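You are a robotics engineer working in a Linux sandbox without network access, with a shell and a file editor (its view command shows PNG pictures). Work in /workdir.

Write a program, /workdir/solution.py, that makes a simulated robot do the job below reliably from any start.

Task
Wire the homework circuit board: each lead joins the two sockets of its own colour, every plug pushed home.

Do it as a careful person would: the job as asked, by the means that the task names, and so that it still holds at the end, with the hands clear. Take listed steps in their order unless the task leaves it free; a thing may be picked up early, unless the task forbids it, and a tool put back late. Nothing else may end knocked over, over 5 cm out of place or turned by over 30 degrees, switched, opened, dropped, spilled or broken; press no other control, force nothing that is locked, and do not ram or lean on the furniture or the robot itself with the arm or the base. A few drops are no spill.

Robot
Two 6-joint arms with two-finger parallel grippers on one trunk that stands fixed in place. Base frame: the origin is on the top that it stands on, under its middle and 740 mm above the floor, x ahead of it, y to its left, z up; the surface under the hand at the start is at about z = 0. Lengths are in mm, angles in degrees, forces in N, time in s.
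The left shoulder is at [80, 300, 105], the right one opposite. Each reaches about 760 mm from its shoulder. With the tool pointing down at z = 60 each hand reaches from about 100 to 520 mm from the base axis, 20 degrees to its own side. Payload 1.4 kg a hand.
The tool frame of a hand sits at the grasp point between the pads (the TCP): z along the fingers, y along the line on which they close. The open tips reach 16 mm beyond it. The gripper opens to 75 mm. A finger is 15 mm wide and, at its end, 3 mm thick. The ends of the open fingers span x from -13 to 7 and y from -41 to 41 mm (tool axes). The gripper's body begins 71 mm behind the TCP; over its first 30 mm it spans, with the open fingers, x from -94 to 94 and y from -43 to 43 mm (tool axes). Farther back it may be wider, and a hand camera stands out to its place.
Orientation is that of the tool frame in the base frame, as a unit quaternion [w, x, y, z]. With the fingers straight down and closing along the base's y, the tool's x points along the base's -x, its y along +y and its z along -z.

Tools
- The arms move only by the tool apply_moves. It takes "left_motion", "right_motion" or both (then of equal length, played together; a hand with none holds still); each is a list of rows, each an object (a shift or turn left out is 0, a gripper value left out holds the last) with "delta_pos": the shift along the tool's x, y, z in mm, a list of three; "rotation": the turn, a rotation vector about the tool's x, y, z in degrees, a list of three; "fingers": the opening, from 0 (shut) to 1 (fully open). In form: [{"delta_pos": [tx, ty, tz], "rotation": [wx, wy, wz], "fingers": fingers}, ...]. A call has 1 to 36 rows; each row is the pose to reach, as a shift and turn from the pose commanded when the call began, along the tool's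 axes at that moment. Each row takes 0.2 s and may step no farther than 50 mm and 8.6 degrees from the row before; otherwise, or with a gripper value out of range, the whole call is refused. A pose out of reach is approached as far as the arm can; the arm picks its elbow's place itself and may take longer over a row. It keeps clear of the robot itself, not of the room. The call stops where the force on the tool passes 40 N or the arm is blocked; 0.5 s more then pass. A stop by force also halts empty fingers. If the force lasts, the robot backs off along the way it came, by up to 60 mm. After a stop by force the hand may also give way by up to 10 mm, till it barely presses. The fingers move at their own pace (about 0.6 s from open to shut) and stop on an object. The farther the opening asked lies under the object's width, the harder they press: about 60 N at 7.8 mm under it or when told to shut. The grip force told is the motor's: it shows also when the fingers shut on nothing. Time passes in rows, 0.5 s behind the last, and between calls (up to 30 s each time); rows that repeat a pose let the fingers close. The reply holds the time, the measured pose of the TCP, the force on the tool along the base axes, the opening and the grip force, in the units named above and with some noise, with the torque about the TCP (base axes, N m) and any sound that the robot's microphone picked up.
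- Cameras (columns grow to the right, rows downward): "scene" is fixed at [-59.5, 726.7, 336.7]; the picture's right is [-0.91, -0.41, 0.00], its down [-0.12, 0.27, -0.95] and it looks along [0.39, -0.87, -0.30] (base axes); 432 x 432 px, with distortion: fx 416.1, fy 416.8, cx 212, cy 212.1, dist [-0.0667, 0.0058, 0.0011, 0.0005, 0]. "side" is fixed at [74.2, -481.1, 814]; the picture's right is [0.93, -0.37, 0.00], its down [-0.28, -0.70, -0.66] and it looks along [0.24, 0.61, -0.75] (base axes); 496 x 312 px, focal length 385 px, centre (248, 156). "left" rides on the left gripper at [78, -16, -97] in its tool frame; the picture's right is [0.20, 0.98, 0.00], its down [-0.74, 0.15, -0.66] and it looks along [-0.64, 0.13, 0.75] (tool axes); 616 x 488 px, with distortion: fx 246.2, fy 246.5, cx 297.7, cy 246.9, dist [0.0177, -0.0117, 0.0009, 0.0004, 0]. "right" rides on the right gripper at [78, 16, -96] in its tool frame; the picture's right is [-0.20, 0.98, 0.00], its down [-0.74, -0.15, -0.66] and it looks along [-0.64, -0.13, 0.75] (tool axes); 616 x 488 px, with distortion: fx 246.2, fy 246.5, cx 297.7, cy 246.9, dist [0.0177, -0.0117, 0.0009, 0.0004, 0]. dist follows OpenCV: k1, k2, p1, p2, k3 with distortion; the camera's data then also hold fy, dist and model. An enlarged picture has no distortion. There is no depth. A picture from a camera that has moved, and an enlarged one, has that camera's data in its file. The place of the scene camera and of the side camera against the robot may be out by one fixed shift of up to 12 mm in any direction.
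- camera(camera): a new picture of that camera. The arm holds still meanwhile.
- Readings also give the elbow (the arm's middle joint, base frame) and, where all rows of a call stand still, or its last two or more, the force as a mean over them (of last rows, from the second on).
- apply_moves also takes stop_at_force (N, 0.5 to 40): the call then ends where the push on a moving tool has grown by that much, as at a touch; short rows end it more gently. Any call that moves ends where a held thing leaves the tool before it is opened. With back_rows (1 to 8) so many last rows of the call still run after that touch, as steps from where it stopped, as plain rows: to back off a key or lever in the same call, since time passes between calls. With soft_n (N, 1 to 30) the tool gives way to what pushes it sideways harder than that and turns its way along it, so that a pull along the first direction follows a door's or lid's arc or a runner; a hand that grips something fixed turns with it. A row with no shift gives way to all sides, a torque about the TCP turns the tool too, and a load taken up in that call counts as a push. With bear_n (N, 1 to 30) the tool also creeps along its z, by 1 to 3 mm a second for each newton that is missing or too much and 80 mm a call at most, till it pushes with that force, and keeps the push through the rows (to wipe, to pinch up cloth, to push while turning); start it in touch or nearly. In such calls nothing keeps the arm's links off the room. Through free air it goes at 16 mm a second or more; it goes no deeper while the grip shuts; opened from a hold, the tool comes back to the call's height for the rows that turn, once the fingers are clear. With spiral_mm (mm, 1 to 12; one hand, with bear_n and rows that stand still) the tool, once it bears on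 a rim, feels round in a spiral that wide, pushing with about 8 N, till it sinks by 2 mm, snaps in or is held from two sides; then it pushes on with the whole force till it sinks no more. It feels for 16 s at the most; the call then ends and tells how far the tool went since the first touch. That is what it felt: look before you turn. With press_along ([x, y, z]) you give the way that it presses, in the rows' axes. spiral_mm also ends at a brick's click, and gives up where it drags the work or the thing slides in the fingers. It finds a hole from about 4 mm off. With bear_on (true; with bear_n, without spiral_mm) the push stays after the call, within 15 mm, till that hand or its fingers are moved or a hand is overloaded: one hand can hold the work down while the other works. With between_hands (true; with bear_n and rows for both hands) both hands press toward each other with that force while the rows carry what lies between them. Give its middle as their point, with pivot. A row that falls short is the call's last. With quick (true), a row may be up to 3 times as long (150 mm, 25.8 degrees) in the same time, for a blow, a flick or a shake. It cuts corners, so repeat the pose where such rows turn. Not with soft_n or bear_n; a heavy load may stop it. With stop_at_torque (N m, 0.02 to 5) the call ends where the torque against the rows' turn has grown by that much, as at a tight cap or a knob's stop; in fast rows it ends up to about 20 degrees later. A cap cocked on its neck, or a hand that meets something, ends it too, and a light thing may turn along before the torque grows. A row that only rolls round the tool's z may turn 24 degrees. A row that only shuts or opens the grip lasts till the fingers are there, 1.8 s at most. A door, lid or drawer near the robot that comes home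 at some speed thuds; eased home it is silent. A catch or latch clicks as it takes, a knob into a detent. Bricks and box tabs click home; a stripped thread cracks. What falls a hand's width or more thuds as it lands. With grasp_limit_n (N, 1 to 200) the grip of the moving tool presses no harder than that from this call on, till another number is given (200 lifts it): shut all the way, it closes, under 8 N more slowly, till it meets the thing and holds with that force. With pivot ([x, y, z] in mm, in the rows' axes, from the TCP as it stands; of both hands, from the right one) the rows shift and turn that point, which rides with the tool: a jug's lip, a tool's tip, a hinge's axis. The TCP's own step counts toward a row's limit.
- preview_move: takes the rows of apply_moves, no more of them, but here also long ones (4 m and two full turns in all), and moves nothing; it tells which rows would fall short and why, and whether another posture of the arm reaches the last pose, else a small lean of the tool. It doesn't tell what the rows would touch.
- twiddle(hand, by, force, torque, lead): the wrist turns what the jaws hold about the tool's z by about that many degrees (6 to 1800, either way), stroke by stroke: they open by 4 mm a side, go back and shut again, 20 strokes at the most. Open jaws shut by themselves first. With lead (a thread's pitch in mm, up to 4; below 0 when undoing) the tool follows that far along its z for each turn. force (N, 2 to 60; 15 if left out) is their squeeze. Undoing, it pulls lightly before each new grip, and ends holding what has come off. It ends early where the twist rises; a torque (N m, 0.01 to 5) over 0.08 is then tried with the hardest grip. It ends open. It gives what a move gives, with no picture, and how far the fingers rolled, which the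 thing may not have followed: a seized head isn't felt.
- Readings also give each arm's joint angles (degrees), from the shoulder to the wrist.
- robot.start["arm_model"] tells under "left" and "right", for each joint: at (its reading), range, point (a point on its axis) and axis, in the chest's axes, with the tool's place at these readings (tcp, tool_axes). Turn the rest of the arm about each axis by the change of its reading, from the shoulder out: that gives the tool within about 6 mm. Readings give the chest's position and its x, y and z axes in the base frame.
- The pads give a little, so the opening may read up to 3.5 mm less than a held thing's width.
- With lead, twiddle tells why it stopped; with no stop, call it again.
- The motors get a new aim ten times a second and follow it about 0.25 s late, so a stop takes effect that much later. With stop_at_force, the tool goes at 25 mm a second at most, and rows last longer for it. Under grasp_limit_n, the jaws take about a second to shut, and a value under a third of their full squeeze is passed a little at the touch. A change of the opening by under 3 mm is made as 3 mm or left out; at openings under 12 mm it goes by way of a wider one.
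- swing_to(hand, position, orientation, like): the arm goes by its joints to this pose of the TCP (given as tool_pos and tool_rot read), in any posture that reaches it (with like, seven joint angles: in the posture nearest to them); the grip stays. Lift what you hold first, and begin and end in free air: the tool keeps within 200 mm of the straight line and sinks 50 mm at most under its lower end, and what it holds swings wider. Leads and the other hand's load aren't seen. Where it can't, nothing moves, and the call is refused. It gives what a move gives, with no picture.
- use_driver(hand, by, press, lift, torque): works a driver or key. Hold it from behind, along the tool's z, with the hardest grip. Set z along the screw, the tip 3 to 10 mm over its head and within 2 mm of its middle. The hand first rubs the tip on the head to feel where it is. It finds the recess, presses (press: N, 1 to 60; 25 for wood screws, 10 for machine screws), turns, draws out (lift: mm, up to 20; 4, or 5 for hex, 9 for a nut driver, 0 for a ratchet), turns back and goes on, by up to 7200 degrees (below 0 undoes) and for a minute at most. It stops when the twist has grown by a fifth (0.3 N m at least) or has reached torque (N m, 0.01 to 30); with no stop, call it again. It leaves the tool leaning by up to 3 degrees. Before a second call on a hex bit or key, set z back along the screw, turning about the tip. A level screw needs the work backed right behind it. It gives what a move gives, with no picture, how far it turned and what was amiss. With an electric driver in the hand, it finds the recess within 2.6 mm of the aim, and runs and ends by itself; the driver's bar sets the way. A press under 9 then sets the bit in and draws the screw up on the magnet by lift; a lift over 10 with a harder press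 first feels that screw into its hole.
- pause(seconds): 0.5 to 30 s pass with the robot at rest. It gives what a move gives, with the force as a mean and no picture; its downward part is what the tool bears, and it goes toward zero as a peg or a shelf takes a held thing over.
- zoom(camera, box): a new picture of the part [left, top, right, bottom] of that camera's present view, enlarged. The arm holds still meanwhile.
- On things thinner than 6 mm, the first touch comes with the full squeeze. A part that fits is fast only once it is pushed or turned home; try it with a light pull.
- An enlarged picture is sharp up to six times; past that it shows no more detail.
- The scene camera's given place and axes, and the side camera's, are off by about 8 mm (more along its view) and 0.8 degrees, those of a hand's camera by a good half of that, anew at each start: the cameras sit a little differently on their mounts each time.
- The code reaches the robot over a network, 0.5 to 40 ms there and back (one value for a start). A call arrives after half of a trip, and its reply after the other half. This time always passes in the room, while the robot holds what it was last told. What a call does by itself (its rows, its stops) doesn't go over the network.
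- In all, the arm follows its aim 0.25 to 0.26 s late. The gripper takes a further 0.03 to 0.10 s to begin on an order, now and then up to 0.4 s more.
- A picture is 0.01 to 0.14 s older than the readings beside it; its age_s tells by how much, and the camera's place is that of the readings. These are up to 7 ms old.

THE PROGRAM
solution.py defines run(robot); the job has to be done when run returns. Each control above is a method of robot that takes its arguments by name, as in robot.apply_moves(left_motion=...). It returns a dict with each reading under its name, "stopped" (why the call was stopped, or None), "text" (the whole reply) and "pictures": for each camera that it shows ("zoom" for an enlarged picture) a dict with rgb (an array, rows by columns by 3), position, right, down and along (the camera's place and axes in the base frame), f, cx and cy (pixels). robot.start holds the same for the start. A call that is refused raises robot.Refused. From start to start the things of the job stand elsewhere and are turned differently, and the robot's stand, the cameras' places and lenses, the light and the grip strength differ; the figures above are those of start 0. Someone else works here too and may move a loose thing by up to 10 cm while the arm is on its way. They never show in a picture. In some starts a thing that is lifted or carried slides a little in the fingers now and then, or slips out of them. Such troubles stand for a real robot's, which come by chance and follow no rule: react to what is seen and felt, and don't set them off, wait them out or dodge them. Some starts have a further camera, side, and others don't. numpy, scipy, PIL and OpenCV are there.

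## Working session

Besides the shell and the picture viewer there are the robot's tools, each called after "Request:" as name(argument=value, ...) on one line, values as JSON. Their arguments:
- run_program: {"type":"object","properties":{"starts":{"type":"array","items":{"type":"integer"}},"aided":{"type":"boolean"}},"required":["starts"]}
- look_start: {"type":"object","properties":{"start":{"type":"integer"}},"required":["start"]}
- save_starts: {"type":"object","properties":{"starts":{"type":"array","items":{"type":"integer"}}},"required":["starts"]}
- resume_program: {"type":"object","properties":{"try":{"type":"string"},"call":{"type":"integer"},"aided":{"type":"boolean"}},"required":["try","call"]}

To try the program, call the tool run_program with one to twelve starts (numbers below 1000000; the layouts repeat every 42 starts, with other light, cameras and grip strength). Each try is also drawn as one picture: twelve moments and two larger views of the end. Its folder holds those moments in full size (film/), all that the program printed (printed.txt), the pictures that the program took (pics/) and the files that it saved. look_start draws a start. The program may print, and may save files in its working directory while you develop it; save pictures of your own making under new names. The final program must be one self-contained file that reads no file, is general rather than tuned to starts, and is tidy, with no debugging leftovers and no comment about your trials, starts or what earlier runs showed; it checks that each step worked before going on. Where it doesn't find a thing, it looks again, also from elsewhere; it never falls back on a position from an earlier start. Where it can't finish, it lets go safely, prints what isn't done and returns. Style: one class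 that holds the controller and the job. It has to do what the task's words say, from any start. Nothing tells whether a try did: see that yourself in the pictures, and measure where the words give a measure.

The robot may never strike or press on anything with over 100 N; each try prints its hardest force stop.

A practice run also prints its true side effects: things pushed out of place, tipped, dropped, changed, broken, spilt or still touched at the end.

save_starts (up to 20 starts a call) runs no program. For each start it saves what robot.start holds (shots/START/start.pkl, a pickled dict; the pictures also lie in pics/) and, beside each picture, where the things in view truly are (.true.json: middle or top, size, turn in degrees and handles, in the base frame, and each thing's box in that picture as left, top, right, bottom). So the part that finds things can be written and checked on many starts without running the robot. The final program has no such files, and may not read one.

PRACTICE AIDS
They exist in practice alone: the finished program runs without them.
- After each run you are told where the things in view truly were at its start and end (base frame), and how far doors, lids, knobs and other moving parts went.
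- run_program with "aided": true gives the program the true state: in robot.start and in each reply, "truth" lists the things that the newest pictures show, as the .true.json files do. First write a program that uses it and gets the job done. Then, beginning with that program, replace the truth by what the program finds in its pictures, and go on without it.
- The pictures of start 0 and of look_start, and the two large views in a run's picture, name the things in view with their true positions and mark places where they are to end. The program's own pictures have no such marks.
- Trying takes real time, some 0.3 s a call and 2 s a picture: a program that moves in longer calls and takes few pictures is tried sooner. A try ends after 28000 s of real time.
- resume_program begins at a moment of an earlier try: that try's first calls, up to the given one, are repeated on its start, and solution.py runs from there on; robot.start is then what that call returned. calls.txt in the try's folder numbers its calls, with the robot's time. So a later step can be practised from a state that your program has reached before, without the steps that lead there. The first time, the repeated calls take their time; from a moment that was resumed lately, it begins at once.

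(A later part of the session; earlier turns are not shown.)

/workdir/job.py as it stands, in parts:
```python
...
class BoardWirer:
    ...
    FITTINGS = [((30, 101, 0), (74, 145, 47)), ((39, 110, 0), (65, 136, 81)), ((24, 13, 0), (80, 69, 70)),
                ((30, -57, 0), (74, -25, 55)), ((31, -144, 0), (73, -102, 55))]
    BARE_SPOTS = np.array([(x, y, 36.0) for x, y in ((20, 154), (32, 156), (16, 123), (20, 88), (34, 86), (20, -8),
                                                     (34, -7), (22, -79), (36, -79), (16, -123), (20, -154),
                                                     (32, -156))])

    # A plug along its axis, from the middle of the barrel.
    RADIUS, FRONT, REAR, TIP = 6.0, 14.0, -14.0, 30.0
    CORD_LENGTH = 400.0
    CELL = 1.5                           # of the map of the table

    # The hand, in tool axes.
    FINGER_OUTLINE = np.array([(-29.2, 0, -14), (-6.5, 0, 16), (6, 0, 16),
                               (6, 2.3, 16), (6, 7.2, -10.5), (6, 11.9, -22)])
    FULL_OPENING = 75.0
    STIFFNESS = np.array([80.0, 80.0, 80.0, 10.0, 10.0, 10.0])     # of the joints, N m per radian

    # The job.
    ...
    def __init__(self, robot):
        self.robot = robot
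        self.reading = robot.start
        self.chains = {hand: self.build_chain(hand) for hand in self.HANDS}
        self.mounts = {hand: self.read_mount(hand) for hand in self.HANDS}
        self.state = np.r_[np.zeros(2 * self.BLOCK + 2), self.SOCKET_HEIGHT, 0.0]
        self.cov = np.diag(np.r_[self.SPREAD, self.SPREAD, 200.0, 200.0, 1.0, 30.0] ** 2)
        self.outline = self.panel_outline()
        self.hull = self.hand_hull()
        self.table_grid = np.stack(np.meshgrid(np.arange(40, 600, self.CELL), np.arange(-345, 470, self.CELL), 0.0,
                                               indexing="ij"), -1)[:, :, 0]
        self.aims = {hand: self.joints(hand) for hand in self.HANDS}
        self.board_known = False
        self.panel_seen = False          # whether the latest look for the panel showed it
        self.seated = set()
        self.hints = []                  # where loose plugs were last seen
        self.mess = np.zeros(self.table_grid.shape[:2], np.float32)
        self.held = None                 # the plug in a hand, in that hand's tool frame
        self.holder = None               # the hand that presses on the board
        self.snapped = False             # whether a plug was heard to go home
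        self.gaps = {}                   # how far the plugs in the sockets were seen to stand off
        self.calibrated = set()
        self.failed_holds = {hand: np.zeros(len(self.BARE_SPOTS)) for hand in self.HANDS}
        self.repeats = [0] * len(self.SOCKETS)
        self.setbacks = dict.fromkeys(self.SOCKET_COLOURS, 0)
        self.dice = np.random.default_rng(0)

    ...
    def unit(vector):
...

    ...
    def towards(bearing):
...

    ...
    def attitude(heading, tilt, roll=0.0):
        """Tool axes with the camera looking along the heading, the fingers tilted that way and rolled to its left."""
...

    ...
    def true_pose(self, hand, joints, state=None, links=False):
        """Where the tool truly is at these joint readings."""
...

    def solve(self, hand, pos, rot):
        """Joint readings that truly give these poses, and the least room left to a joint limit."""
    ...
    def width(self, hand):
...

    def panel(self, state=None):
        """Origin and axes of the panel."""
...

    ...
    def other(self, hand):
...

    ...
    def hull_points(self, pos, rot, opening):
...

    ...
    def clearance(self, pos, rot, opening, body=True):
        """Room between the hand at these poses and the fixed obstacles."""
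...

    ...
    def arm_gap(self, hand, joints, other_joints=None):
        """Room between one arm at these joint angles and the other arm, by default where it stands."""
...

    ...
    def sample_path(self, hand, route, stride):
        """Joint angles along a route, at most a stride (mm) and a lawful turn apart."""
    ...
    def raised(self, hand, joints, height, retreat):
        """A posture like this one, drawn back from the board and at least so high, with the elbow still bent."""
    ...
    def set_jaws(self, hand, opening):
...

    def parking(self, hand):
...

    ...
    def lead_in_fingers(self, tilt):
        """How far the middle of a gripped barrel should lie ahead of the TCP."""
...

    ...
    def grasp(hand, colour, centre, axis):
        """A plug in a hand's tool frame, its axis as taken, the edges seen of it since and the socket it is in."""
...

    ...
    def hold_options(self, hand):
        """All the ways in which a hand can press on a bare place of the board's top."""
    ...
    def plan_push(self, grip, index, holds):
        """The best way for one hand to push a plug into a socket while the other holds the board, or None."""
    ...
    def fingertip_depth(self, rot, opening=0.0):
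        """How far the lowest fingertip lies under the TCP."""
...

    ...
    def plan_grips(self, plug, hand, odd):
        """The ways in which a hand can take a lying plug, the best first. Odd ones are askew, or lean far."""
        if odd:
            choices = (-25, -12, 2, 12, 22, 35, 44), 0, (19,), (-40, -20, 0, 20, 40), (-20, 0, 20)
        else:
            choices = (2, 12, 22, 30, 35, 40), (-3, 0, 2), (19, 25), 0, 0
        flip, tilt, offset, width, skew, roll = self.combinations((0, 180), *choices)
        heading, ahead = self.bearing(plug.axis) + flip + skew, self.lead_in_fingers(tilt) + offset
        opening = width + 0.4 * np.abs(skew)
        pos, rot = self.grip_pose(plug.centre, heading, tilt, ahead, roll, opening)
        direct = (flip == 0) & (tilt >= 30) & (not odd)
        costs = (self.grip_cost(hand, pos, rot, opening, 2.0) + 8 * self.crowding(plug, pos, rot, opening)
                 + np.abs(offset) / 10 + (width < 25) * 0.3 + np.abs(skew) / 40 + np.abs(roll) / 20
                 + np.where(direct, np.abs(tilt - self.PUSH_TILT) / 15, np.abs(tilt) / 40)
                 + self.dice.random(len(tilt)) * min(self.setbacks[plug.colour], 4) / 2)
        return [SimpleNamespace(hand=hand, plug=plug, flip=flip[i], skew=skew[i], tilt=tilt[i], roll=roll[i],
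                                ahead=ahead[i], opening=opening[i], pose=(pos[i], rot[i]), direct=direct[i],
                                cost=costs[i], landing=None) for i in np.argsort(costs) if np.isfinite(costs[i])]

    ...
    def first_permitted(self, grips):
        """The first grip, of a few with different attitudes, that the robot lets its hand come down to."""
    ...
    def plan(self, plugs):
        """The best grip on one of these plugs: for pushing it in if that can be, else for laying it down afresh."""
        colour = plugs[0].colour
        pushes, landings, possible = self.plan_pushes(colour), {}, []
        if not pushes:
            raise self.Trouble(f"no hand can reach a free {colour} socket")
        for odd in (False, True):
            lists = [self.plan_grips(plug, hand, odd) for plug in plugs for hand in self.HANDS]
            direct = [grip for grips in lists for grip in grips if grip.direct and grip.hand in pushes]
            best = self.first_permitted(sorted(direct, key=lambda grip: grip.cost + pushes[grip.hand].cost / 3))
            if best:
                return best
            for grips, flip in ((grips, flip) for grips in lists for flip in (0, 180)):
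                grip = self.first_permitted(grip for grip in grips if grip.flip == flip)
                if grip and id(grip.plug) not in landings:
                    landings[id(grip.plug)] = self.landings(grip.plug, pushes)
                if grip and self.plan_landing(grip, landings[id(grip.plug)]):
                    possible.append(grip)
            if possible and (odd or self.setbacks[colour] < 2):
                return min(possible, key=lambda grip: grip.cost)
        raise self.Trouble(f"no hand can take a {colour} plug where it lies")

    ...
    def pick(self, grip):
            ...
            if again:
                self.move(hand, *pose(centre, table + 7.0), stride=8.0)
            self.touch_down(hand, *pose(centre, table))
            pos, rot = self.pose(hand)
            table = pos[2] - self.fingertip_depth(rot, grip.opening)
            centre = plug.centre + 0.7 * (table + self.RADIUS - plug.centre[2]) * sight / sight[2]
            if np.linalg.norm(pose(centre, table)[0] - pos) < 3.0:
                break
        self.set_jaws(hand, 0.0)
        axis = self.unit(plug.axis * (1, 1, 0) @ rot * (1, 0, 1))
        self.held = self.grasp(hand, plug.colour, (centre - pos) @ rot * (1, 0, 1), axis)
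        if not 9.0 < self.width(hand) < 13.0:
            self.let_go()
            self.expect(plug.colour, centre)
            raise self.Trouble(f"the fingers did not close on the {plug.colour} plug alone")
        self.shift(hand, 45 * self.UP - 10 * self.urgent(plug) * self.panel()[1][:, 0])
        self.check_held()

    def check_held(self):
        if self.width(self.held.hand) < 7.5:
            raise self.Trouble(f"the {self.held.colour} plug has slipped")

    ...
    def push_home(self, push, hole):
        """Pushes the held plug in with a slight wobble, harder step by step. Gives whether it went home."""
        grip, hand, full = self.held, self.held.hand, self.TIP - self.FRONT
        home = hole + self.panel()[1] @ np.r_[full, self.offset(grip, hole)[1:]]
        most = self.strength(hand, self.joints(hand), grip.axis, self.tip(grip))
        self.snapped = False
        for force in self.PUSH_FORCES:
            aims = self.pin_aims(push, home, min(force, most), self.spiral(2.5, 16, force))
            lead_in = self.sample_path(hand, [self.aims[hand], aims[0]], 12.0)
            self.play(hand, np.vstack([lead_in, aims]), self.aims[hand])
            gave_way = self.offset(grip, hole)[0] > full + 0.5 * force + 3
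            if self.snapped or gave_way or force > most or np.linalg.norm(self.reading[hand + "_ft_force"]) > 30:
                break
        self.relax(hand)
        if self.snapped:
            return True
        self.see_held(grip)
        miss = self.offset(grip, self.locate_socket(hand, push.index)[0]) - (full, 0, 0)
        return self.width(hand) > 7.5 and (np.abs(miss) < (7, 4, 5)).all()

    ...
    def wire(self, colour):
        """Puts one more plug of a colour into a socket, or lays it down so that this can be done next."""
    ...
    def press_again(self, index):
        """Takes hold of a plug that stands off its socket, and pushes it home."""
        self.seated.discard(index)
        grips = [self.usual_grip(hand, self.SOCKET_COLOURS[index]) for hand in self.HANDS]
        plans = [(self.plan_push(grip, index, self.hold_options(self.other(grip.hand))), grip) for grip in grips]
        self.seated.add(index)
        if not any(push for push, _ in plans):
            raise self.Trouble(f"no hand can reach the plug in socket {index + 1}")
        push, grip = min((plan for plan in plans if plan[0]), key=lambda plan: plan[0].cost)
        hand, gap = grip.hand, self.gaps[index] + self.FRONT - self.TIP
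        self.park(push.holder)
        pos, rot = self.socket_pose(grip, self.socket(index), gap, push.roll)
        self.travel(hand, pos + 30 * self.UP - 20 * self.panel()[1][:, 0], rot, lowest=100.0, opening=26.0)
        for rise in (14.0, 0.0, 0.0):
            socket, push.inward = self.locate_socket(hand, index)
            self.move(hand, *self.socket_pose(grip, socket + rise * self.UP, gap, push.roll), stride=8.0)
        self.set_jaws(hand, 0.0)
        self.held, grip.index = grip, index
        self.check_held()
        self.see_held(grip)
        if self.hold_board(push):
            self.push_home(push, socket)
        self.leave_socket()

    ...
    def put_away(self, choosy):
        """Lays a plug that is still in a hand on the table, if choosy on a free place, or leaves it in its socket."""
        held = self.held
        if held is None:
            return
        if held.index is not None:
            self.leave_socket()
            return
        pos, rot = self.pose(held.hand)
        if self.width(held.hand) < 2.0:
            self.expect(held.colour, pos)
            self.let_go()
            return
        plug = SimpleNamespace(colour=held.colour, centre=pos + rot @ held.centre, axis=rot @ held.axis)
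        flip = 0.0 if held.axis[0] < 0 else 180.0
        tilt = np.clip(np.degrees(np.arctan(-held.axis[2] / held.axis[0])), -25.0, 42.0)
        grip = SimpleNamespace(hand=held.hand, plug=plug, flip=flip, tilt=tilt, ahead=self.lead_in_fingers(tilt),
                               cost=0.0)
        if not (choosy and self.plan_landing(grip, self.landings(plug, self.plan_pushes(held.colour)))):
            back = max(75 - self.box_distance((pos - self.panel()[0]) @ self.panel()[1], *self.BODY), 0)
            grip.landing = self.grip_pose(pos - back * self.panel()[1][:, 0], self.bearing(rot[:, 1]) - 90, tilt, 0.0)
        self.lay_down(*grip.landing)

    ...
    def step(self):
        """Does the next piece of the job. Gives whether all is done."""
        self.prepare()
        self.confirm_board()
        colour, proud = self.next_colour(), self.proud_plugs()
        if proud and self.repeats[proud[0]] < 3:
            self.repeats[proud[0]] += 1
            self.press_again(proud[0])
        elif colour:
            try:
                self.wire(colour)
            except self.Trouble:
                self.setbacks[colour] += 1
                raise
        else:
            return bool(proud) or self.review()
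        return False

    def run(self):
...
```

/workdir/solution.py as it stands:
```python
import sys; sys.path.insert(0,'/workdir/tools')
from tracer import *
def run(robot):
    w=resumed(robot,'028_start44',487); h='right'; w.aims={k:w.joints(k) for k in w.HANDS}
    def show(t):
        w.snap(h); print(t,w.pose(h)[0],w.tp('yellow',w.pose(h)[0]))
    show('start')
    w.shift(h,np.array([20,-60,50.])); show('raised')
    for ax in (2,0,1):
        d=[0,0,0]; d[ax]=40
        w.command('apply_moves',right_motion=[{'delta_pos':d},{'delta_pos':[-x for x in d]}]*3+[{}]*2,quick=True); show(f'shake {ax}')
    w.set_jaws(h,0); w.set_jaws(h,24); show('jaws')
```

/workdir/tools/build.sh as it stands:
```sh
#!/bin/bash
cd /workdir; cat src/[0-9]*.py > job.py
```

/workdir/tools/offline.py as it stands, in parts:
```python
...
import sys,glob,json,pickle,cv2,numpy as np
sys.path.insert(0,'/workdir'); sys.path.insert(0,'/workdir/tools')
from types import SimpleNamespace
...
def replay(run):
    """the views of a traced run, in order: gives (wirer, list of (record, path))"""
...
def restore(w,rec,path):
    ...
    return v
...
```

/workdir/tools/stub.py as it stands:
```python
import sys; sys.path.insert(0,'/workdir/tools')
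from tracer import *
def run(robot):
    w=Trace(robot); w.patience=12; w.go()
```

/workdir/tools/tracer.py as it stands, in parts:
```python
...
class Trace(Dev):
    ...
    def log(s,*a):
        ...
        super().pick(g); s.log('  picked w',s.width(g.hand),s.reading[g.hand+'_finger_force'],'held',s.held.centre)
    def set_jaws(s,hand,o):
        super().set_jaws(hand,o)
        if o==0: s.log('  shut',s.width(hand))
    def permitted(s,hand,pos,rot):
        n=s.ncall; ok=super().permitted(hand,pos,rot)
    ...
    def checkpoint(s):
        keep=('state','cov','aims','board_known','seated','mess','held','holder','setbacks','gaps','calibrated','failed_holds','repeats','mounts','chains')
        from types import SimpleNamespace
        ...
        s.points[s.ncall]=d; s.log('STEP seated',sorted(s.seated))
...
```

View /workdir/viz/a.png

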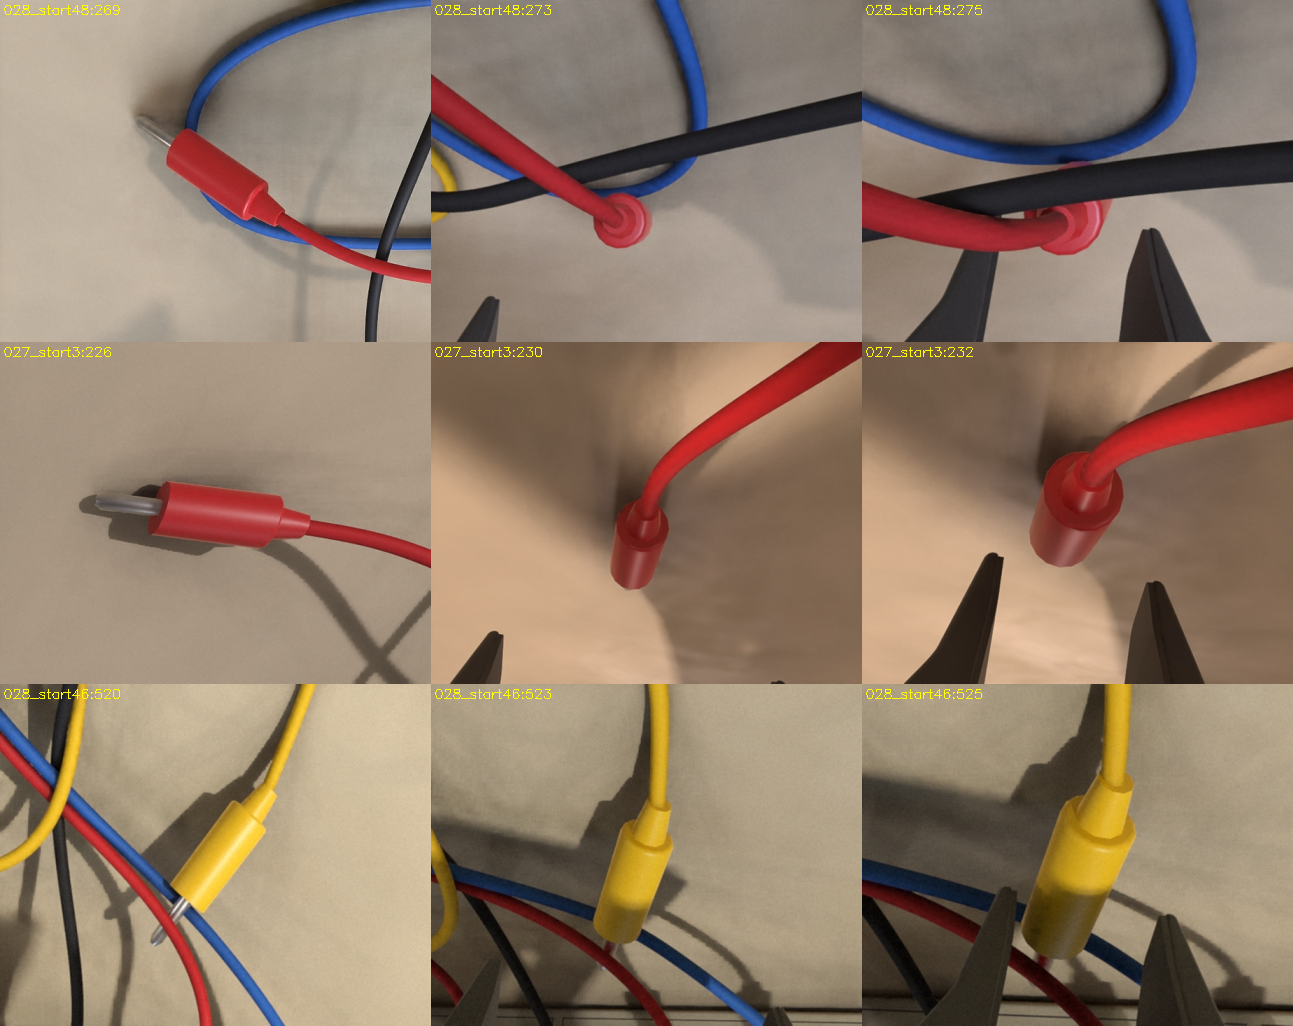

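```bash
cd /workdir && cat src/50_plugs.py
```

```text
    # ------------------------------------------------------------------ seeing plugs

    def hidden(self, view, board=True):
        """The pixels taken up by the hand's own fingers, and by the board and the other arm."""
        pos, rot = view.tool
        pad = self.FINGER_OUTLINE[:5]
        root = np.array([(6, 0, -10.5), (6, 7.2, -10.5), (-29.2, 0, -14), (-29.2, 8, -14), (6, 0, -52), (6, 26, -52),
                         (-60, 0, -45), (-60, 45, -45)])
        solids = [pos + ((part + (0, view.opening / 2, 0)) * (1, side, 1)) @ rot.T
                  for part in (pad, root) for side in (-1, 1)]
        solids.append(pos + self.corners((-95, -80, -71), (0, 80, -56)) @ rot.T)
        if board:
            origin, axes = self.panel()
            boxes = [((0, -171, -44), (100, 171, 37))] + self.FITTINGS + self.plug_boxes()
            solids += [origin + self.corners(low, high) @ axes.T for low, high in boxes]
            other = self.other(view.hand)
            solids += [centre + self.corners([-radius] * 3, [radius] * 3)
                       for centre, radius in zip(*self.arm_balls(other, self.joints(other)))]
        mask = np.zeros(view.rgb.shape[:2], np.uint8)
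        for solid in solids:
            local = (np.linspace(solid[:, None], solid, 8).reshape(-1, 3) - view.origin) @ view.axes
            local = local[local[:, 2] > 0.3 * np.linalg.norm(local, axis=1)]
            if len(local) > 2:
                cv2.fillConvexPoly(mask, cv2.convexHull(np.int32(self.pixels(view, local))), 1)
        return cv2.dilate(mask, np.ones((int(view.lens[0, 0] / 60),) * 2, np.uint8)) > 0

    @staticmethod
    def corners(low, high):
        return np.array(np.meshgrid(*zip(low, high)), float).reshape(3, -1).T

    def paint(self, view, distance, board=True):
        """Gives a view maps of how much each pixel looks like each lead (0 to 1), and of what is hidden."""
        scale = view.lens[0, 0] / distance
        log = cv2.GaussianBlur(view.log, (0, 0), 0.5 + 0.12 * scale)
        tint, hidden, window = self.tint(log)[..., :2], self.hidden(view, board), (int(26 * scale) | 1,) * 2
        dark = cv2.morphologyEx(np.where(hidden, 0, log[..., 0]), cv2.MORPH_CLOSE, np.ones(window)) - log[..., 0]
        pale = ~hidden & (np.abs(tint - (0.1, -0.2)) < 0.3).all(-1) & (dark < 0.4)
        weight = pale.astype(np.float32)[..., None] + np.zeros(2, np.float32)
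        usual = np.median(tint[pale], axis=0) if pale.any() else np.zeros(2, np.float32)
        ground = (cv2.blur(tint * weight, window) + 0.05 * usual) / (cv2.blur(weight, window) + 0.05)
        red, blue = np.moveaxis(tint - ground, -1, 0)
        maps = {"yellow": (-blue - 0.18) / 0.5, "red": (red - 0.3) / 0.55, "blue": (blue - red - 0.4) / 0.8}
        maps = {name: np.clip(level, 0, 1) for name, level in maps.items()}
        # Black plastic is greyer than a shadow on the table, as well as darker.
        black = np.minimum((dark + 4 * np.minimum(blue - red, 0.25) - 0.55) / 0.9, (dark - 0.15) / 0.4)
        fringe = np.ones((2 * int(1 + 0.3 * scale) + 1,) * 2)
        maps["black"] = np.clip(black, 0, 1) * np.clip(1.3 - 3 * cv2.dilate(sum(maps.values()), fringe), 0, 1)
        glint = cv2.getStructuringElement(cv2.MORPH_ELLIPSE, (int(3.5 * scale) | 1,) * 2)
        view.maps = {name: cv2.morphologyEx(level, cv2.MORPH_CLOSE, glint) for name, level in maps.items()}
        view.covers = {name: cv2.dilate(sum(maps.values()) - level, fringe) for name, level in maps.items()}
        view.smooth = log
        view.hidden, view.pale = hidden.astype(np.float32), pale.astype(np.float32)
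        return view

    def silhouette(self, centre, axis, eye):
        """Points on the outline of barrels as seen from the eye, and the outward directions there."""
        side = self.unit(np.cross(axis, eye - centre))[..., None, :]
        axis, centre = axis[..., None, :], centre[..., None, :]
        near = np.cross(side, axis)
        along = np.linspace(-12, 12, 9)[:, None]
        points = [centre + along * axis + sign * self.RADIUS * side for sign in (-1, 1)]
        normals = [sign * side + 0 * along for sign in (-1, 1)]
        for end, angles in ((self.FRONT, np.linspace(-60, 60, 7)), (self.REAR, [-66, -54, -42, 42, 54, 66])):
            angles = np.radians(angles)[:, None]
            sight = self.unit(eye - centre - end * axis)
            facing = (sight * axis).sum(-1, keepdims=True) * np.sign(end)
            bulge = -near * np.where(facing > 0, 1, -1)
            points.append(centre + end * axis + (self.RADIUS - 0.3) * (np.sin(angles) * side + np.cos(angles) * bulge))
            normals.append(self.unit(np.sin(angles) * np.abs(facing) * side
                                     + np.cos(angles) * np.sign(end) * np.cross(sight, side)))
        return np.concatenate(points, -2), np.concatenate(normals, -2)

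    def level(self, view, colour, points):
        """How much the view shows a colour at these points, and whether it can tell."""
        pixels = self.project(view, points)
        shown = self.inside(view, pixels) & (self.sample(view.hidden, pixels) < 0.5)
        return self.sample(view.maps[colour], pixels), shown

    def covered(self, view, colour, points):
        """Whether the view shows another lead at these points, in place of the one of this colour."""
        pixels = self.project(view, points)
        return (self.sample(view.covers[colour], pixels) > 0.6) & (self.sample(view.maps[colour], pixels) < 0.4)

    def outline_score(self, view, colour, centres, axes):
        """How well the outlines of barrels at these poses match the view."""
        points, normals = self.silhouette(centres, axes, view.origin)
        inner, seen = self.level(view, colour, points - 1.8 * normals)
        outer, free = self.level(view, colour, points + 1.8 * normals)
        seen &= ~self.covered(view, colour, points - 1.8 * normals)
        return np.where(seen & free, inner - outer, 0.3).mean(-1)

    def plug_score(self, view, colour, centre, axis):
        """How well plugs at these poses match the view: by their outline, and by a cord at the rear alone."""
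        score = self.outline_score(view, colour, centre, axis)
        side = self.unit(np.cross(axis, view.origin - centre))
        centre, axis, side = (vector[..., None, None, :] for vector in (centre, axis, side))
        along, across = np.array([18, 21, 25, 30, 36, 42])[:, None, None], np.arange(-3, 4, 1.5)[:, None]
        for sign in (-1, 1):
            level, seen = self.level(view, colour, centre + sign * along * axis + across * side)
            score -= 0.3 * sign * np.where(seen, level, 0.4).max(-1).mean(-1)
        return score

    def fit_plug(self, view, colour, centre, axis):
        """Fits the outline of a plug that lies on the table, or on a cord, near this pose."""
        heading, start = self.bearing(axis), np.r_[centre[:2], self.RADIUS]

        def place(change):
            return start + change[:3], self.unit(self.towards(heading + change[3]) + self.UP * np.radians(change[4]))

        change, prior = np.zeros(5), np.diag(np.array([10, 10, 0.7, 20, 1.5]) ** -2)
        for reach in (4.0, 2.5, 1.5):
            points, normals = self.silhouette(*place(change), view.origin)
            offsets = np.linspace(-reach - 0.8, reach + 0.8, 2 * int(5 * reach) + 9)
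            levels, seen = self.level(view, colour, points[:, None] + offsets[:, None] * normals[:, None])
            seen &= ~self.covered(view, colour, points - 0.8 * normals)[:, None]
            drop = (levels[:, :-8] - levels[:, 8:]) * seen[:, :-8] * seen[:, 8:]
            drop *= 1 - 0.3 * np.abs(offsets[4:-4]) / reach
            close = np.abs(np.arange(drop.shape[1]) - drop.argmax(1)[:, None]) <= 6
            weights = np.maximum(drop - 0.6 * drop.max(1, keepdims=True), 0) * close + 1e-9
            sights = self.unit(points + (weights @ offsets[4:-4] / weights.sum(1))[:, None] * normals - view.origin)
            across = self.unit(normals - sights * (normals * sights).sum(1, keepdims=True))
            found = drop.max(1) > 0.2
            for step in range(3):
                miss, jac = self.jacobian(lambda c: ((self.silhouette(*place(c), view.origin)[0] - view.origin)
                                                     * across).sum(1), change)
                weights = 4 * found / (1 + (miss / max(0.6, reach / (1 + step))) ** 2) ** 2
                information = jac.T @ (jac * weights[:, None]) + prior
                change -= np.linalg.solve(information, jac.T @ (weights * miss) + prior @ change)
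        centre, axis = place(change)
        return SimpleNamespace(colour=colour, centre=centre, axis=axis, view=view,
                               score=self.plug_score(view, colour, centre, axis),
                               support=(found & (np.abs(miss) < 0.9)).mean(), visible=seen[:, len(offsets) // 2].mean())

    def match_plug(self, view, colour, seed):
        """The lying plug that best fits the view round a point, or None if none fits well."""
        heading, along, across = self.combinations(range(0, 360, 10), range(-12, 13, 2), np.arange(-3, 4, 1.5))
        axes = self.towards(heading)
        centres = seed + along[:, None] * axes + across[:, None] * np.cross(self.UP, axes)
        best = self.plug_score(view, colour, centres, axes).argmax()
        plug = self.fit_plug(view, colour, centres[best], axes[best])
        ring = self.project(view, plug.centre + 24 * self.towards(np.arange(0.0, 360, 15)))
        on_table = self.sample(view.pale + 0.5 * view.hidden, ring).mean() > 0.3
        return plug if on_table and plug.score > 0.5 and plug.support > max(0.45, 0.6 * plug.visible) else None

    def spot_plugs(self, view, colours=None):
        """All plugs that lie on the table in a view."""
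        found, grid = [], self.table_grid + self.RADIUS * self.UP
        unfit = (self.unit(view.origin - self.table_grid)[..., 2] < 0.33) | (self.obstacle_distance(grid) < 6)
        for colour in colours or view.maps:
            level, seen = self.level(view, colour, grid)
            depth = cv2.distanceTransform(np.uint8(seen & (level > 0.4)), cv2.DIST_L2, 5) * self.CELL
            depth[unfit] = 0
            for _ in range(8):
                if depth.max() < 4.0:
                    break
                seed = grid[np.unravel_index(depth.argmax(), depth.shape)]
                depth[np.linalg.norm(grid - seed, axis=-1) < 7] = 0
                plug = self.match_plug(view, colour, seed)
                if plug and all(self.segment_distance(plug.centre, other, -22, 22) > 9 for other in found):
                    depth[self.segment_distance(grid, plug, -18, 18) < 8] = 0
                    found.append(plug)
        return found

    def tip(self, plug):
        return plug.centre + self.TIP * plug.axis

    @staticmethod
    def segment_distance(points, plug, rear, front):
        """Distance from points to a stretch of a plug's axis."""
        along = np.clip((points - plug.centre) @ plug.axis, rear, front)
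        return np.linalg.norm(points - plug.centre - along[..., None] * plug.axis, axis=-1)
```

```bash
cd /workdir && cat > /tmp/feas.py <<'E'
import sys; sys.path.insert(0,'/workdir/tools')
from offline import *
for run,n in (('028_start66',182),('028_start67',352)):
    w,recs=replay(run); restore(w,*recs[n]); w.seated=set()
    holds={h:w.hold_options(w.other(h)) for h in w.HANDS}
    print(run,w.state[-4:])
    for tilt in (20,25,30,35,40,45,50,55):
        row=[]
        for off in (-8,-5,-3,0,3):
            rot=w.attitude(0,tilt); c=(w.lead_in_fingers(tilt)+off,0,w.RADIUS-w.fingertip_depth(rot))@rot
            row.append(' '.join(''.join('x' if w.plan_push(w.grasp(h,'red',c,rot[0]),i,holds[h]) else '.' for i in range(8)) for h in w.HANDS))
        print(tilt,' | '.join(row))
E
python3 /tmp/feas.py
```

```text
028_start66 [366.8 150.   44.   -0.6]
20 ........ ........ | ........ ........ | ........ ........ | ........ ........ | ........ ........
25 ........ ........ | ........ ........ | ........ ........ | ........ ........ | xxxxxxx. ...xxxxx
30 ........ ........ | ........ ........ | ........ ........ | xxxxxxx. ..xxxxxx | xxxxxxx. ..xxxxxx
35 ........ ........ | xxxxxxx. .xxxxxxx | xxxxxxx. .xxxxxxx | xxxxxxx. .xxxxxxx | xxxxxxx. .xxxxxxx
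40 xxxxxxx. .xxxxxxx | xxxxxxx. .xxxxxxx | xxxxxxx. .xxxxxxx | xxxxxxx. .xxxxxxx | xxxxxxx. .xxxxxxx
45 .xxxxxx. .xxxxxxx | .xxxxxx. .xxxxxxx | .xxxxxx. .xxxxxxx | .xxxxxx. .xxxxxxx | .xxxxxxx .xxxxxxx
50 ..xxxxx. .xxxxxxx | ..xxxxx. .xxxxxxx | ..xxxxx. .xxxxxxx | ..xxxxxx .xxxxxxx | ..xxxxxx .xxxxxxx
55 ..xxxxx. .xxxxxxx | ..xxxxx. .xxxxxxx | ..xxxxxx .xxxxxxx | ..xxxxxx .xxxxxxx | ..xxxxxx .xxxxxxx
028_start67 [412.2  62.7  44.4 -17.5]
20 ........ ........ | ........ ........ | ........ ........ | ........ ........ | ........ ........
25 ........ ........ | ........ ........ | ........ ........ | ........ ........ | xxxxxxx. ..xxxxxx
30 ........ ........ | ........ ........ | ........ ........ | xxxxxxx. ..xxxxxx | xxxxxxx. ..xxxxxx
35 ........ ........ | xxxxxxx. .xxxxxxx | xxxxxxx. .xxxxxxx | xxxxxxx. .xxxxxxx | xxxxxxxx .xxxxxxx
40 xxxxxxx. .xxxxxxx | xxxxxxx. .xxxxxxx | xxxxxxx. .xxxxxxx | xxxxxxxx .xxxxxxx | xxxxxxxx .xxxxxxx
45 xxxxxxx. .xxxxxxx | xxxxxxx. .xxxxxxx | xxxxxxxx .xxxxxxx | xxxxxxxx .xxxxxxx | xxxxxxxx .xxxxxxx
50 xxxxxxx. .xxxxxxx | xxxxxxxx .xxxxxxx | xxxxxxxx .xxxxxxx | xxxxxxxx .xxxxxxx | xxxxxxxx .xxxxxxx
55 xxxxxxxx .xxxxxxx | xxxxxxxx .xxxxxxx | xxxxxxxx .xxxxxxx | xxxxxxxx .xxxxxxx | xxxxxxxx .xxxxxxx
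```

```bash
cd /workdir && cat > /tmp/nf.py <<'E'
import sys; sys.path.insert(0,'/workdir/tools')
from offline import *
w,recs=replay('028_start46'); restore(w,*recs[417])
J={h:w.solve(h,*w.parking(h))[0] for h in w.HANDS}; w.joints=lambda h:J[h]
pos,rot=np.array([205.,275,61]),w.attitude(113,40)
goal,room=w.solve('right',pos,rot); print(goal,room,w.arm_gap('right',goal),w.clearance(pos,rot,60.))
for height in (90,110,150):
  for bo,bi in ((0,0),(0,50),(50,50),(-50,-50)):
    route=[w.raised('right',J['right'],height,bo),w.raised('right',goal,height,bi),goal]
    path=np.vstack([J['right'],w.sample_path('right',[J['right']]+route,12.)]); p,r=w.true_pose('right',path)
    c=w.clearance(p,r,60.); g=w.arm_gap('right',path); ab=(w.hull_points(p,r,60.)[...,2]-w.hull[:,3]).min(-1)-12
    print(height,bo,bi,'clear %.0f'%c.min(),p[c.argmin()],'arm %.0f'%g.min(),p[g.argmin()],'above %.0f'%ab.min(),p[ab.argmin()])
E
python3 /tmp/nf.py
```

```text
[ 70.3  62.8  27.4  62.8  64.8 -35.1] 2.920922248576288 25.502230468140297 22.438282106130515
90 0 0 clear 21 [203.2 275.   61.2] arm 26 [203.2 275.   61.2] above 35 [203.2 275.   61.2]
90 0 50 clear -4 [163.1 268.9  83.6] arm -7 [154.1 265.7  90. ] above 35 [203.2 275.   61.2]
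90 50 50 clear -4 [163.1 268.9  83.6] arm -7 [154.1 265.7  90. ] above 35 [203.2 275.   61.2]
90 -50 -50 clear 21 [203.2 275.   61.2] arm 26 [203.2 275.   61.2] above 35 [203.2 275.   61.2]
110 0 0 clear 21 [203.2 275.   61.2] arm 26 [203.2 275.   61.2] above 35 [203.2 275.   61.2]
110 0 50 clear 3 [153.9 265.7 110. ] arm -9 [153.9 265.7 110. ] above 35 [203.2 275.   61.2]
110 50 50 clear 3 [153.9 265.7 110. ] arm -9 [153.9 265.7 110. ] above 35 [203.2 275.   61.2]
110 -50 -50 clear 14 [361.4 143.1 110. ] arm 26 [203.2 275.   61.2] above 35 [203.2 275.   61.2]
150 0 0 clear 21 [203.2 275.   61.2] arm 26 [203.2 275.   61.2] above 35 [203.2 275.   61.2]
150 0 50 clear 14 [158.4 246.7 131.9] arm 7 [163.1 251.5 122.5] above 35 [203.2 275.   61.2]
150 50 50 clear 14 [158.4 246.7 131.9] arm 7 [163.1 251.5 122.5] above 35 [203.2 275.   61.2]
150 -50 -50 clear 14 [361.4 143.1 110. ] arm 26 [203.2 275.   61.2] above 35 [203.2 275.   61.2]
```

```bash
cd /workdir && cat src/10_geom.py | sed -n '/def forward/,$p'
```

```text
    def forward(self, hand, joints, links=False):
        """Tool poses for joint angles of shape (..., 6); with links, also the joints' places and axes."""
        chain = self.chains[hand]
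        angles = np.radians(joints - chain.at)[..., None, None]
        turns = np.eye(3) + np.sin(angles) * chain.skews + (1 - np.cos(angles)) * chain.squares
        rot, shift, places, axes = np.eye(3), np.zeros(np.shape(joints)[:-1] + (3,)), [], []
        for i, point in enumerate(chain.points):
            places.append(rot @ point + shift)
            rot = rot @ turns[..., i, :, :]
            shift = places[-1] - rot @ point
            axes.append(rot @ chain.axes[i])
        pose = rot @ chain.tcp + shift, rot @ chain.tool
        return pose + (np.stack(places, -2), np.stack(axes, -2)) if links else pose

    def inverse(self, hand, pos, rot, guess=None, rounds=20):
        """Joint angles for tool poses, whatever the limits, and how far they miss the poses."""
        chain = self.chains[hand]
        pos, rot = np.asarray(pos, float), np.asarray(rot, float)
        if guess is None:
            swing = self.bearing(pos + rot @ [-44.0, 0.0, -166.0] - chain.points[0])
            heading = self.bearing(rot[..., 1]) - 90.0
            guess = self.MID_POSTURE + np.zeros(pos.shape[:-1] + (6,))
            guess[..., 0] = swing * np.sign(chain.axes[0, 2])
            guess[..., 5] = self.wrap(heading - swing) * np.sign(chain.axes[5, 2])
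        joints = np.array(guess, float)
        for _ in range(rounds):
            now, axes_now, places, axes = self.forward(hand, joints, links=True)
            twist = Rotation.from_matrix(rot @ np.swapaxes(axes_now, -1, -2)).as_rotvec()
            error = np.concatenate([pos - now, 200 * twist], -1)
            miss = np.linalg.norm(error, axis=-1)
            if miss.max() < 0.005:
                break
            jac = np.concatenate([np.cross(axes, now[..., None, :] - places), 200 * axes], -1)
            step = np.linalg.solve(jac @ np.swapaxes(jac, -1, -2) + 30 * np.eye(6), jac @ error[..., None])
            step = np.degrees(step[..., 0])
            joints += step / np.maximum(1, np.abs(step).max(-1, keepdims=True) / 25)
            joints[..., 2] = np.maximum(joints[..., 2], 12.0)
        return joints, miss

    def errors(self, hand, state=None):
        """The calibrated errors of one arm and its camera. In the start posture the TCP is read about right."""
        block = (self.state if state is None else state)[self.HANDS.index(hand) * self.BLOCK:]
        return SimpleNamespace(offsets=block[:6], camera_shift=block[6:9], camera_turn=block[9:12],
                               sag=np.r_[0, block[12:15], 0, 0] / 50,
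                               shift=block[15:18] - np.radians(block[:6]) @ self.chains[hand].levers)

    def faded(self, hand, joints, shift):
        """What is left of an arm's error of place at these postures: it fades where the arm is stretched."""
        pos, _, places, axes = self.forward(hand, joints, links=True)
        jac = np.concatenate([np.cross(axes, pos[..., None, :] - places), 200 * axes], -1)
        turns = np.linalg.solve(jac @ np.swapaxes(jac, -1, -2) + np.eye(6), jac[..., :3] @ shift[:, None])
        return shift / np.maximum(np.degrees(np.abs(turns).max(-2)) / 9.0, 1.0)

    def true_pose(self, hand, joints, state=None, links=False):
        """Where the tool truly is at these joint readings."""
        error = self.errors(hand, state)
        pos, *rest = self.forward(hand, joints + error.offsets + error.sag * (joints - self.MID_POSTURE), links)
        return (pos + self.faded(hand, joints, error.shift), *rest)

    def solve(self, hand, pos, rot):
        """Joint readings that truly give these poses, and the least room left to a joint limit."""
        error, true = self.errors(hand), None
        shift = error.shift
        for _ in range(5):
            true, miss = self.inverse(hand, pos - shift, rot, true, 20 if true is None else 3)
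            joints = (true - error.offsets + error.sag * self.MID_POSTURE) / (1 + error.sag)
            change = self.faded(hand, joints, error.shift) - shift
            shift = shift + 0.8 * change
            if np.abs(change).max() < 0.2:
                break
        return joints, np.where(miss < 0.5, self.room(hand, joints), -90.0)

    def room(self, hand, joints):
        limits = self.chains[hand].limits
        room = np.minimum(joints - limits[:, 0], limits[:, 1] - joints)
        room[..., 2] = np.minimum(room[..., 2] - 20, (joints[..., 2] - 21) / 2.2)   # the elbow is best half bent
        return room.min(-1)

    def strain(self, hand, joints, force, point):
        """How far past their place the joints must be aimed to exert a force at a point, both in tool axes."""
        pos, rot, places, axes = self.forward(hand, joints, links=True)
        levers = np.cross(axes, (pos + rot @ point)[..., None, :] - places) / 1000
        return np.degrees((levers @ rot @ force[..., None])[..., 0] / self.STIFFNESS)

    def strength(self, hand, joints, direction, point):
        """The force that an arm can exert before it trails its aim so far that it counts as blocked."""
        strain = self.strain(hand, joints, direction, point)
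        (pos, rot), (aim, aim_rot) = self.forward(hand, joints), self.forward(hand, joints + strain)
        turn = np.linalg.norm(self.turn_vector(aim_rot @ np.swapaxes(rot, -1, -2)), axis=-1)
        return 1 / np.max([np.linalg.norm(aim - pos, axis=-1) / 190, np.abs(strain).max(-1) / 28, turn / 45], axis=0)

    def read_pose(self, hand):
        w, x, y, z = self.reading[hand + "_tool_rot"]
        return np.array(self.reading[hand + "_tool_pos"]), Rotation.from_quat([x, y, z, w]).as_matrix()

    def joints(self, hand):
        """The present joint readings, refined by the finer reading of the tool's pose."""
        rough = np.array(self.reading[hand + "_joint angles"])[self.JOINTS]
        return self.inverse(hand, *self.read_pose(hand), rough)[0]

    def pose(self, hand):
        return self.true_pose(hand, self.joints(hand))

    def width(self, hand):
        return self.reading[hand + "_width"]

    def panel(self, state=None):
        """Origin and axes of the panel."""
        state = self.state if state is None else state
        return state[-4:-1], self.turn([0, 0, state[-1]])

    def socket(self, index):
        origin, axes = self.panel()
        return origin + axes @ self.SOCKETS[index]

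    def other(self, hand):
        return self.HANDS[1 - self.HANDS.index(hand)]
```

```bash
cd /workdir && cat > /tmp/e.py <<'E'
import sys; sys.path.insert(0,'tools'); from ed import *
sub("            if np.abs(change).max() < 0.2:\n","            if np.abs(change).max() < 0.2 and miss.max() < 0.5:\n")
sub('''        self.set_jaws(hand, 0.0)
        axis = self.unit(plug.axis * (1, 1, 0) @ rot * (1, 0, 1))
        self.held = self.grasp(hand, plug.colour, (centre - pos) @ rot * (1, 0, 1), axis)
        if not 9.0 < self.width(hand) < 13.0:
''','''        axis = self.unit(plug.axis * (1, 1, 0) @ rot * (1, 0, 1))
        self.held = self.grasp(hand, plug.colour, (centre - pos) @ rot * (1, 0, 1), axis)
        if not self.pinch(hand):
''')
sub('''    def check_held(self):
        if self.width(self.held.hand) < 7.5:
''','''    def holds_barrel(self, hand):
        return 8.7 < self.width(hand) < 13.0

    def pinch(self, hand):
        """Shuts the jaws on a barrel, but never so far as to crush a cord. Gives whether they hold a barrel."""
        for opening in (8.0, self.CORD_WIDTH):
            self.set_jaws(hand, opening)
            if not self.holds_barrel(hand):
                return False
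        return True

    def check_held(self):
        if not self.holds_barrel(self.held.hand):
''')
sub("        return self.width(hand) > 7.5 and (np.abs(miss)","        return self.holds_barrel(hand) and (np.abs(miss)")
sub("    CORD_LENGTH = 400.0\n","    CORD_LENGTH, CORD_WIDTH = 400.0, 3.5\n")
sub('''        self.set_jaws(hand, 0.0)
        self.held, grip.index = grip, index
''','''        self.held, grip.index = grip, index
        self.pinch(hand)
''')
sub("        if self.width(held.hand) < 2.0:\n","        if self.width(held.hand) < self.CORD_WIDTH + 0.7:\n")
sub("        direct = (flip == 0) & (tilt >= 30) & (not odd)\n","        direct = (flip == 0) & (tilt + 1.5 * offset >= 30) & (not odd)\n")
sub('''        """The best grip on one of these plugs: for pushing it in if that can be, else for laying it down afresh."""
''','''        """The best grip on one of these plugs: to push it in, or to lay it down afresh where that keeps failing."""
''')
sub('''            if best:
                return best
            for grips, flip in ((grips, flip) for grips in lists for flip in (0, 180)):
                grip = self.first_permitted(grip for grip in grips if grip.flip == flip)
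''','''            if best and self.strikes[colour] % 4 < 2:
                return best
            for grips, flip in ((grips, flip) for grips in lists for flip in (0, 180)):
                grip = self.first_permitted(grip for grip in grips if grip.flip == flip and not (best and grip.direct))
''')
sub('''            if possible and (odd or self.setbacks[colour] < 2):
                return min(possible, key=lambda grip: grip.cost)
''','''            if best or possible and (odd or self.setbacks[colour] < 2):
                return min(possible, key=lambda grip: grip.cost, default=best)
''')
sub('''            try:
                self.wire(colour)
            except self.Trouble:
                self.setbacks[colour] += 1
                raise
''','''            try:
                self.wire(colour)
                self.strikes[colour] = 0
            except self.Trouble:
                self.setbacks[colour] += 1
                self.strikes[colour] += 1
                raise
''')
sub('''        self.setbacks = dict.fromkeys(self.SOCKET_COLOURS, 0)
''','''        self.setbacks = dict.fromkeys(self.SOCKET_COLOURS, 0)        # failed steps with each lead
        self.strikes = dict.fromkeys(self.SOCKET_COLOURS, 0)         # those since its last good step
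''')
E
python3 /tmp/e.py && bash tools/build.sh && grep -n "def set_jaws" -A3 job.py
```

```text
471:    def set_jaws(self, hand, opening):
472-        self.command("apply_moves", **{hand + "_motion": [{"fingers": opening / self.FULL_OPENING}] * 2})
473-
474-    def parking(self, hand):
```

```bash
cd /workdir && python3 - <<'E'
import re
s=open('tools/tracer.py').read()
s=s.replace('''    def set_jaws(s,hand,o):
        super().set_jaws(hand,o)
        if o==0: s.log('  shut',s.width(hand))
''','''    def pinch(s,hand):
        ok=super().pinch(hand); s.log('  shut',s.width(hand),s.reading[hand+'_finger_force']); return ok
''').replace("'setbacks','gaps'","'setbacks','strikes','gaps'")
open('tools/tracer.py','w').write(s)
E
cat > /tmp/gm.py <<'E'
import sys; sys.path.insert(0,'/workdir/tools')
from offline import *
w,recs=replay('028_start66'); v=restore(w,*recs[182])
w.crowding=lambda *a:0
o,A=w.panel()
for seated in ([],[0,1,2,4,5,6,7]):
    w.seated=set(seated); print('seated',seated)
    for d in (8,12,16,20,25,30,35,40,50,60):
        row=''
        for hd in range(0,181,15):
            ax=w.towards(np.array(hd+w.state[-1]*1.0))
            if max(30*ax[0]+2,-24*ax[0]+2,14*abs(ax[0])+6*abs(ax[1]))>d: row+='   '+' '; continue
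            for y in (20,40,60):
                p=SimpleNamespace(colour='red',centre=np.r_[(o+A@(-d,y,0))[:2],6.],axis=ax)
                n=[any(w.plan_grips(p,h,odd) for h in w.HANDS) for odd in (False,True)]
                row+='o' if n[0] else '+' if n[1] else '.'
            row+=' '
        print('%3d'%d,row)
E
python3 /tmp/gm.py; cp tools/stub.py solution.py
```

```text
seated []
  8                         ...                         
 12                     ... ... ...                     
 16                     +++ +++ +++ +++                 
 20                 +++ +++ +++ +++ +++ +++             
 25             +++ +++ +++ +++ +++ +++ +++ +++         
 30         +++ +++ +++ +++ +++ +++ +++ +++ +++ ooo ooo 
 35 ooo ooo ooo +++ o++ +++ +++ +++ +++ +++ oo+ ooo ooo 
 40 ooo ooo ooo ooo ooo +++ +++ +++ +++ ooo ooo ooo ooo 
 50 ooo ooo ooo ooo ooo ooo ooo ooo ooo ooo ooo ooo ooo 
 60 ooo ooo ooo ooo ooo ooo ooo ooo ooo ooo ooo ooo ooo 
seated [0, 1, 2, 4, 5, 6, 7]
  8                         ...                         
 12                     ... ... ...                     
 16                     .+. .+. ... +..                 
 20                 ++. ++. ++. ++. +.. +..             
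 25             ++. ++. +++ ++. ++. ++. +.. +++         
 30         +++ +++ +++ +++ ++. ++. ++. +.. +++ o++ o+o 
 35 o+o o+o o+o +++ +++ +++ ++. ++. ++. ++. o++ o+o o+o 
 40 o+o o+o ooo oo+ +o+ +++ ++. ++. +++ o++ o++ o+o o+o 
 50 ooo ooo ooo oo+ oo+ +o+ o++ +++ +++ o++ o++ o+o ooo 
 60 ooo ooo ooo ooo ooo ooo oo+ o++ ooo ooo ooo ooo ooo 
```

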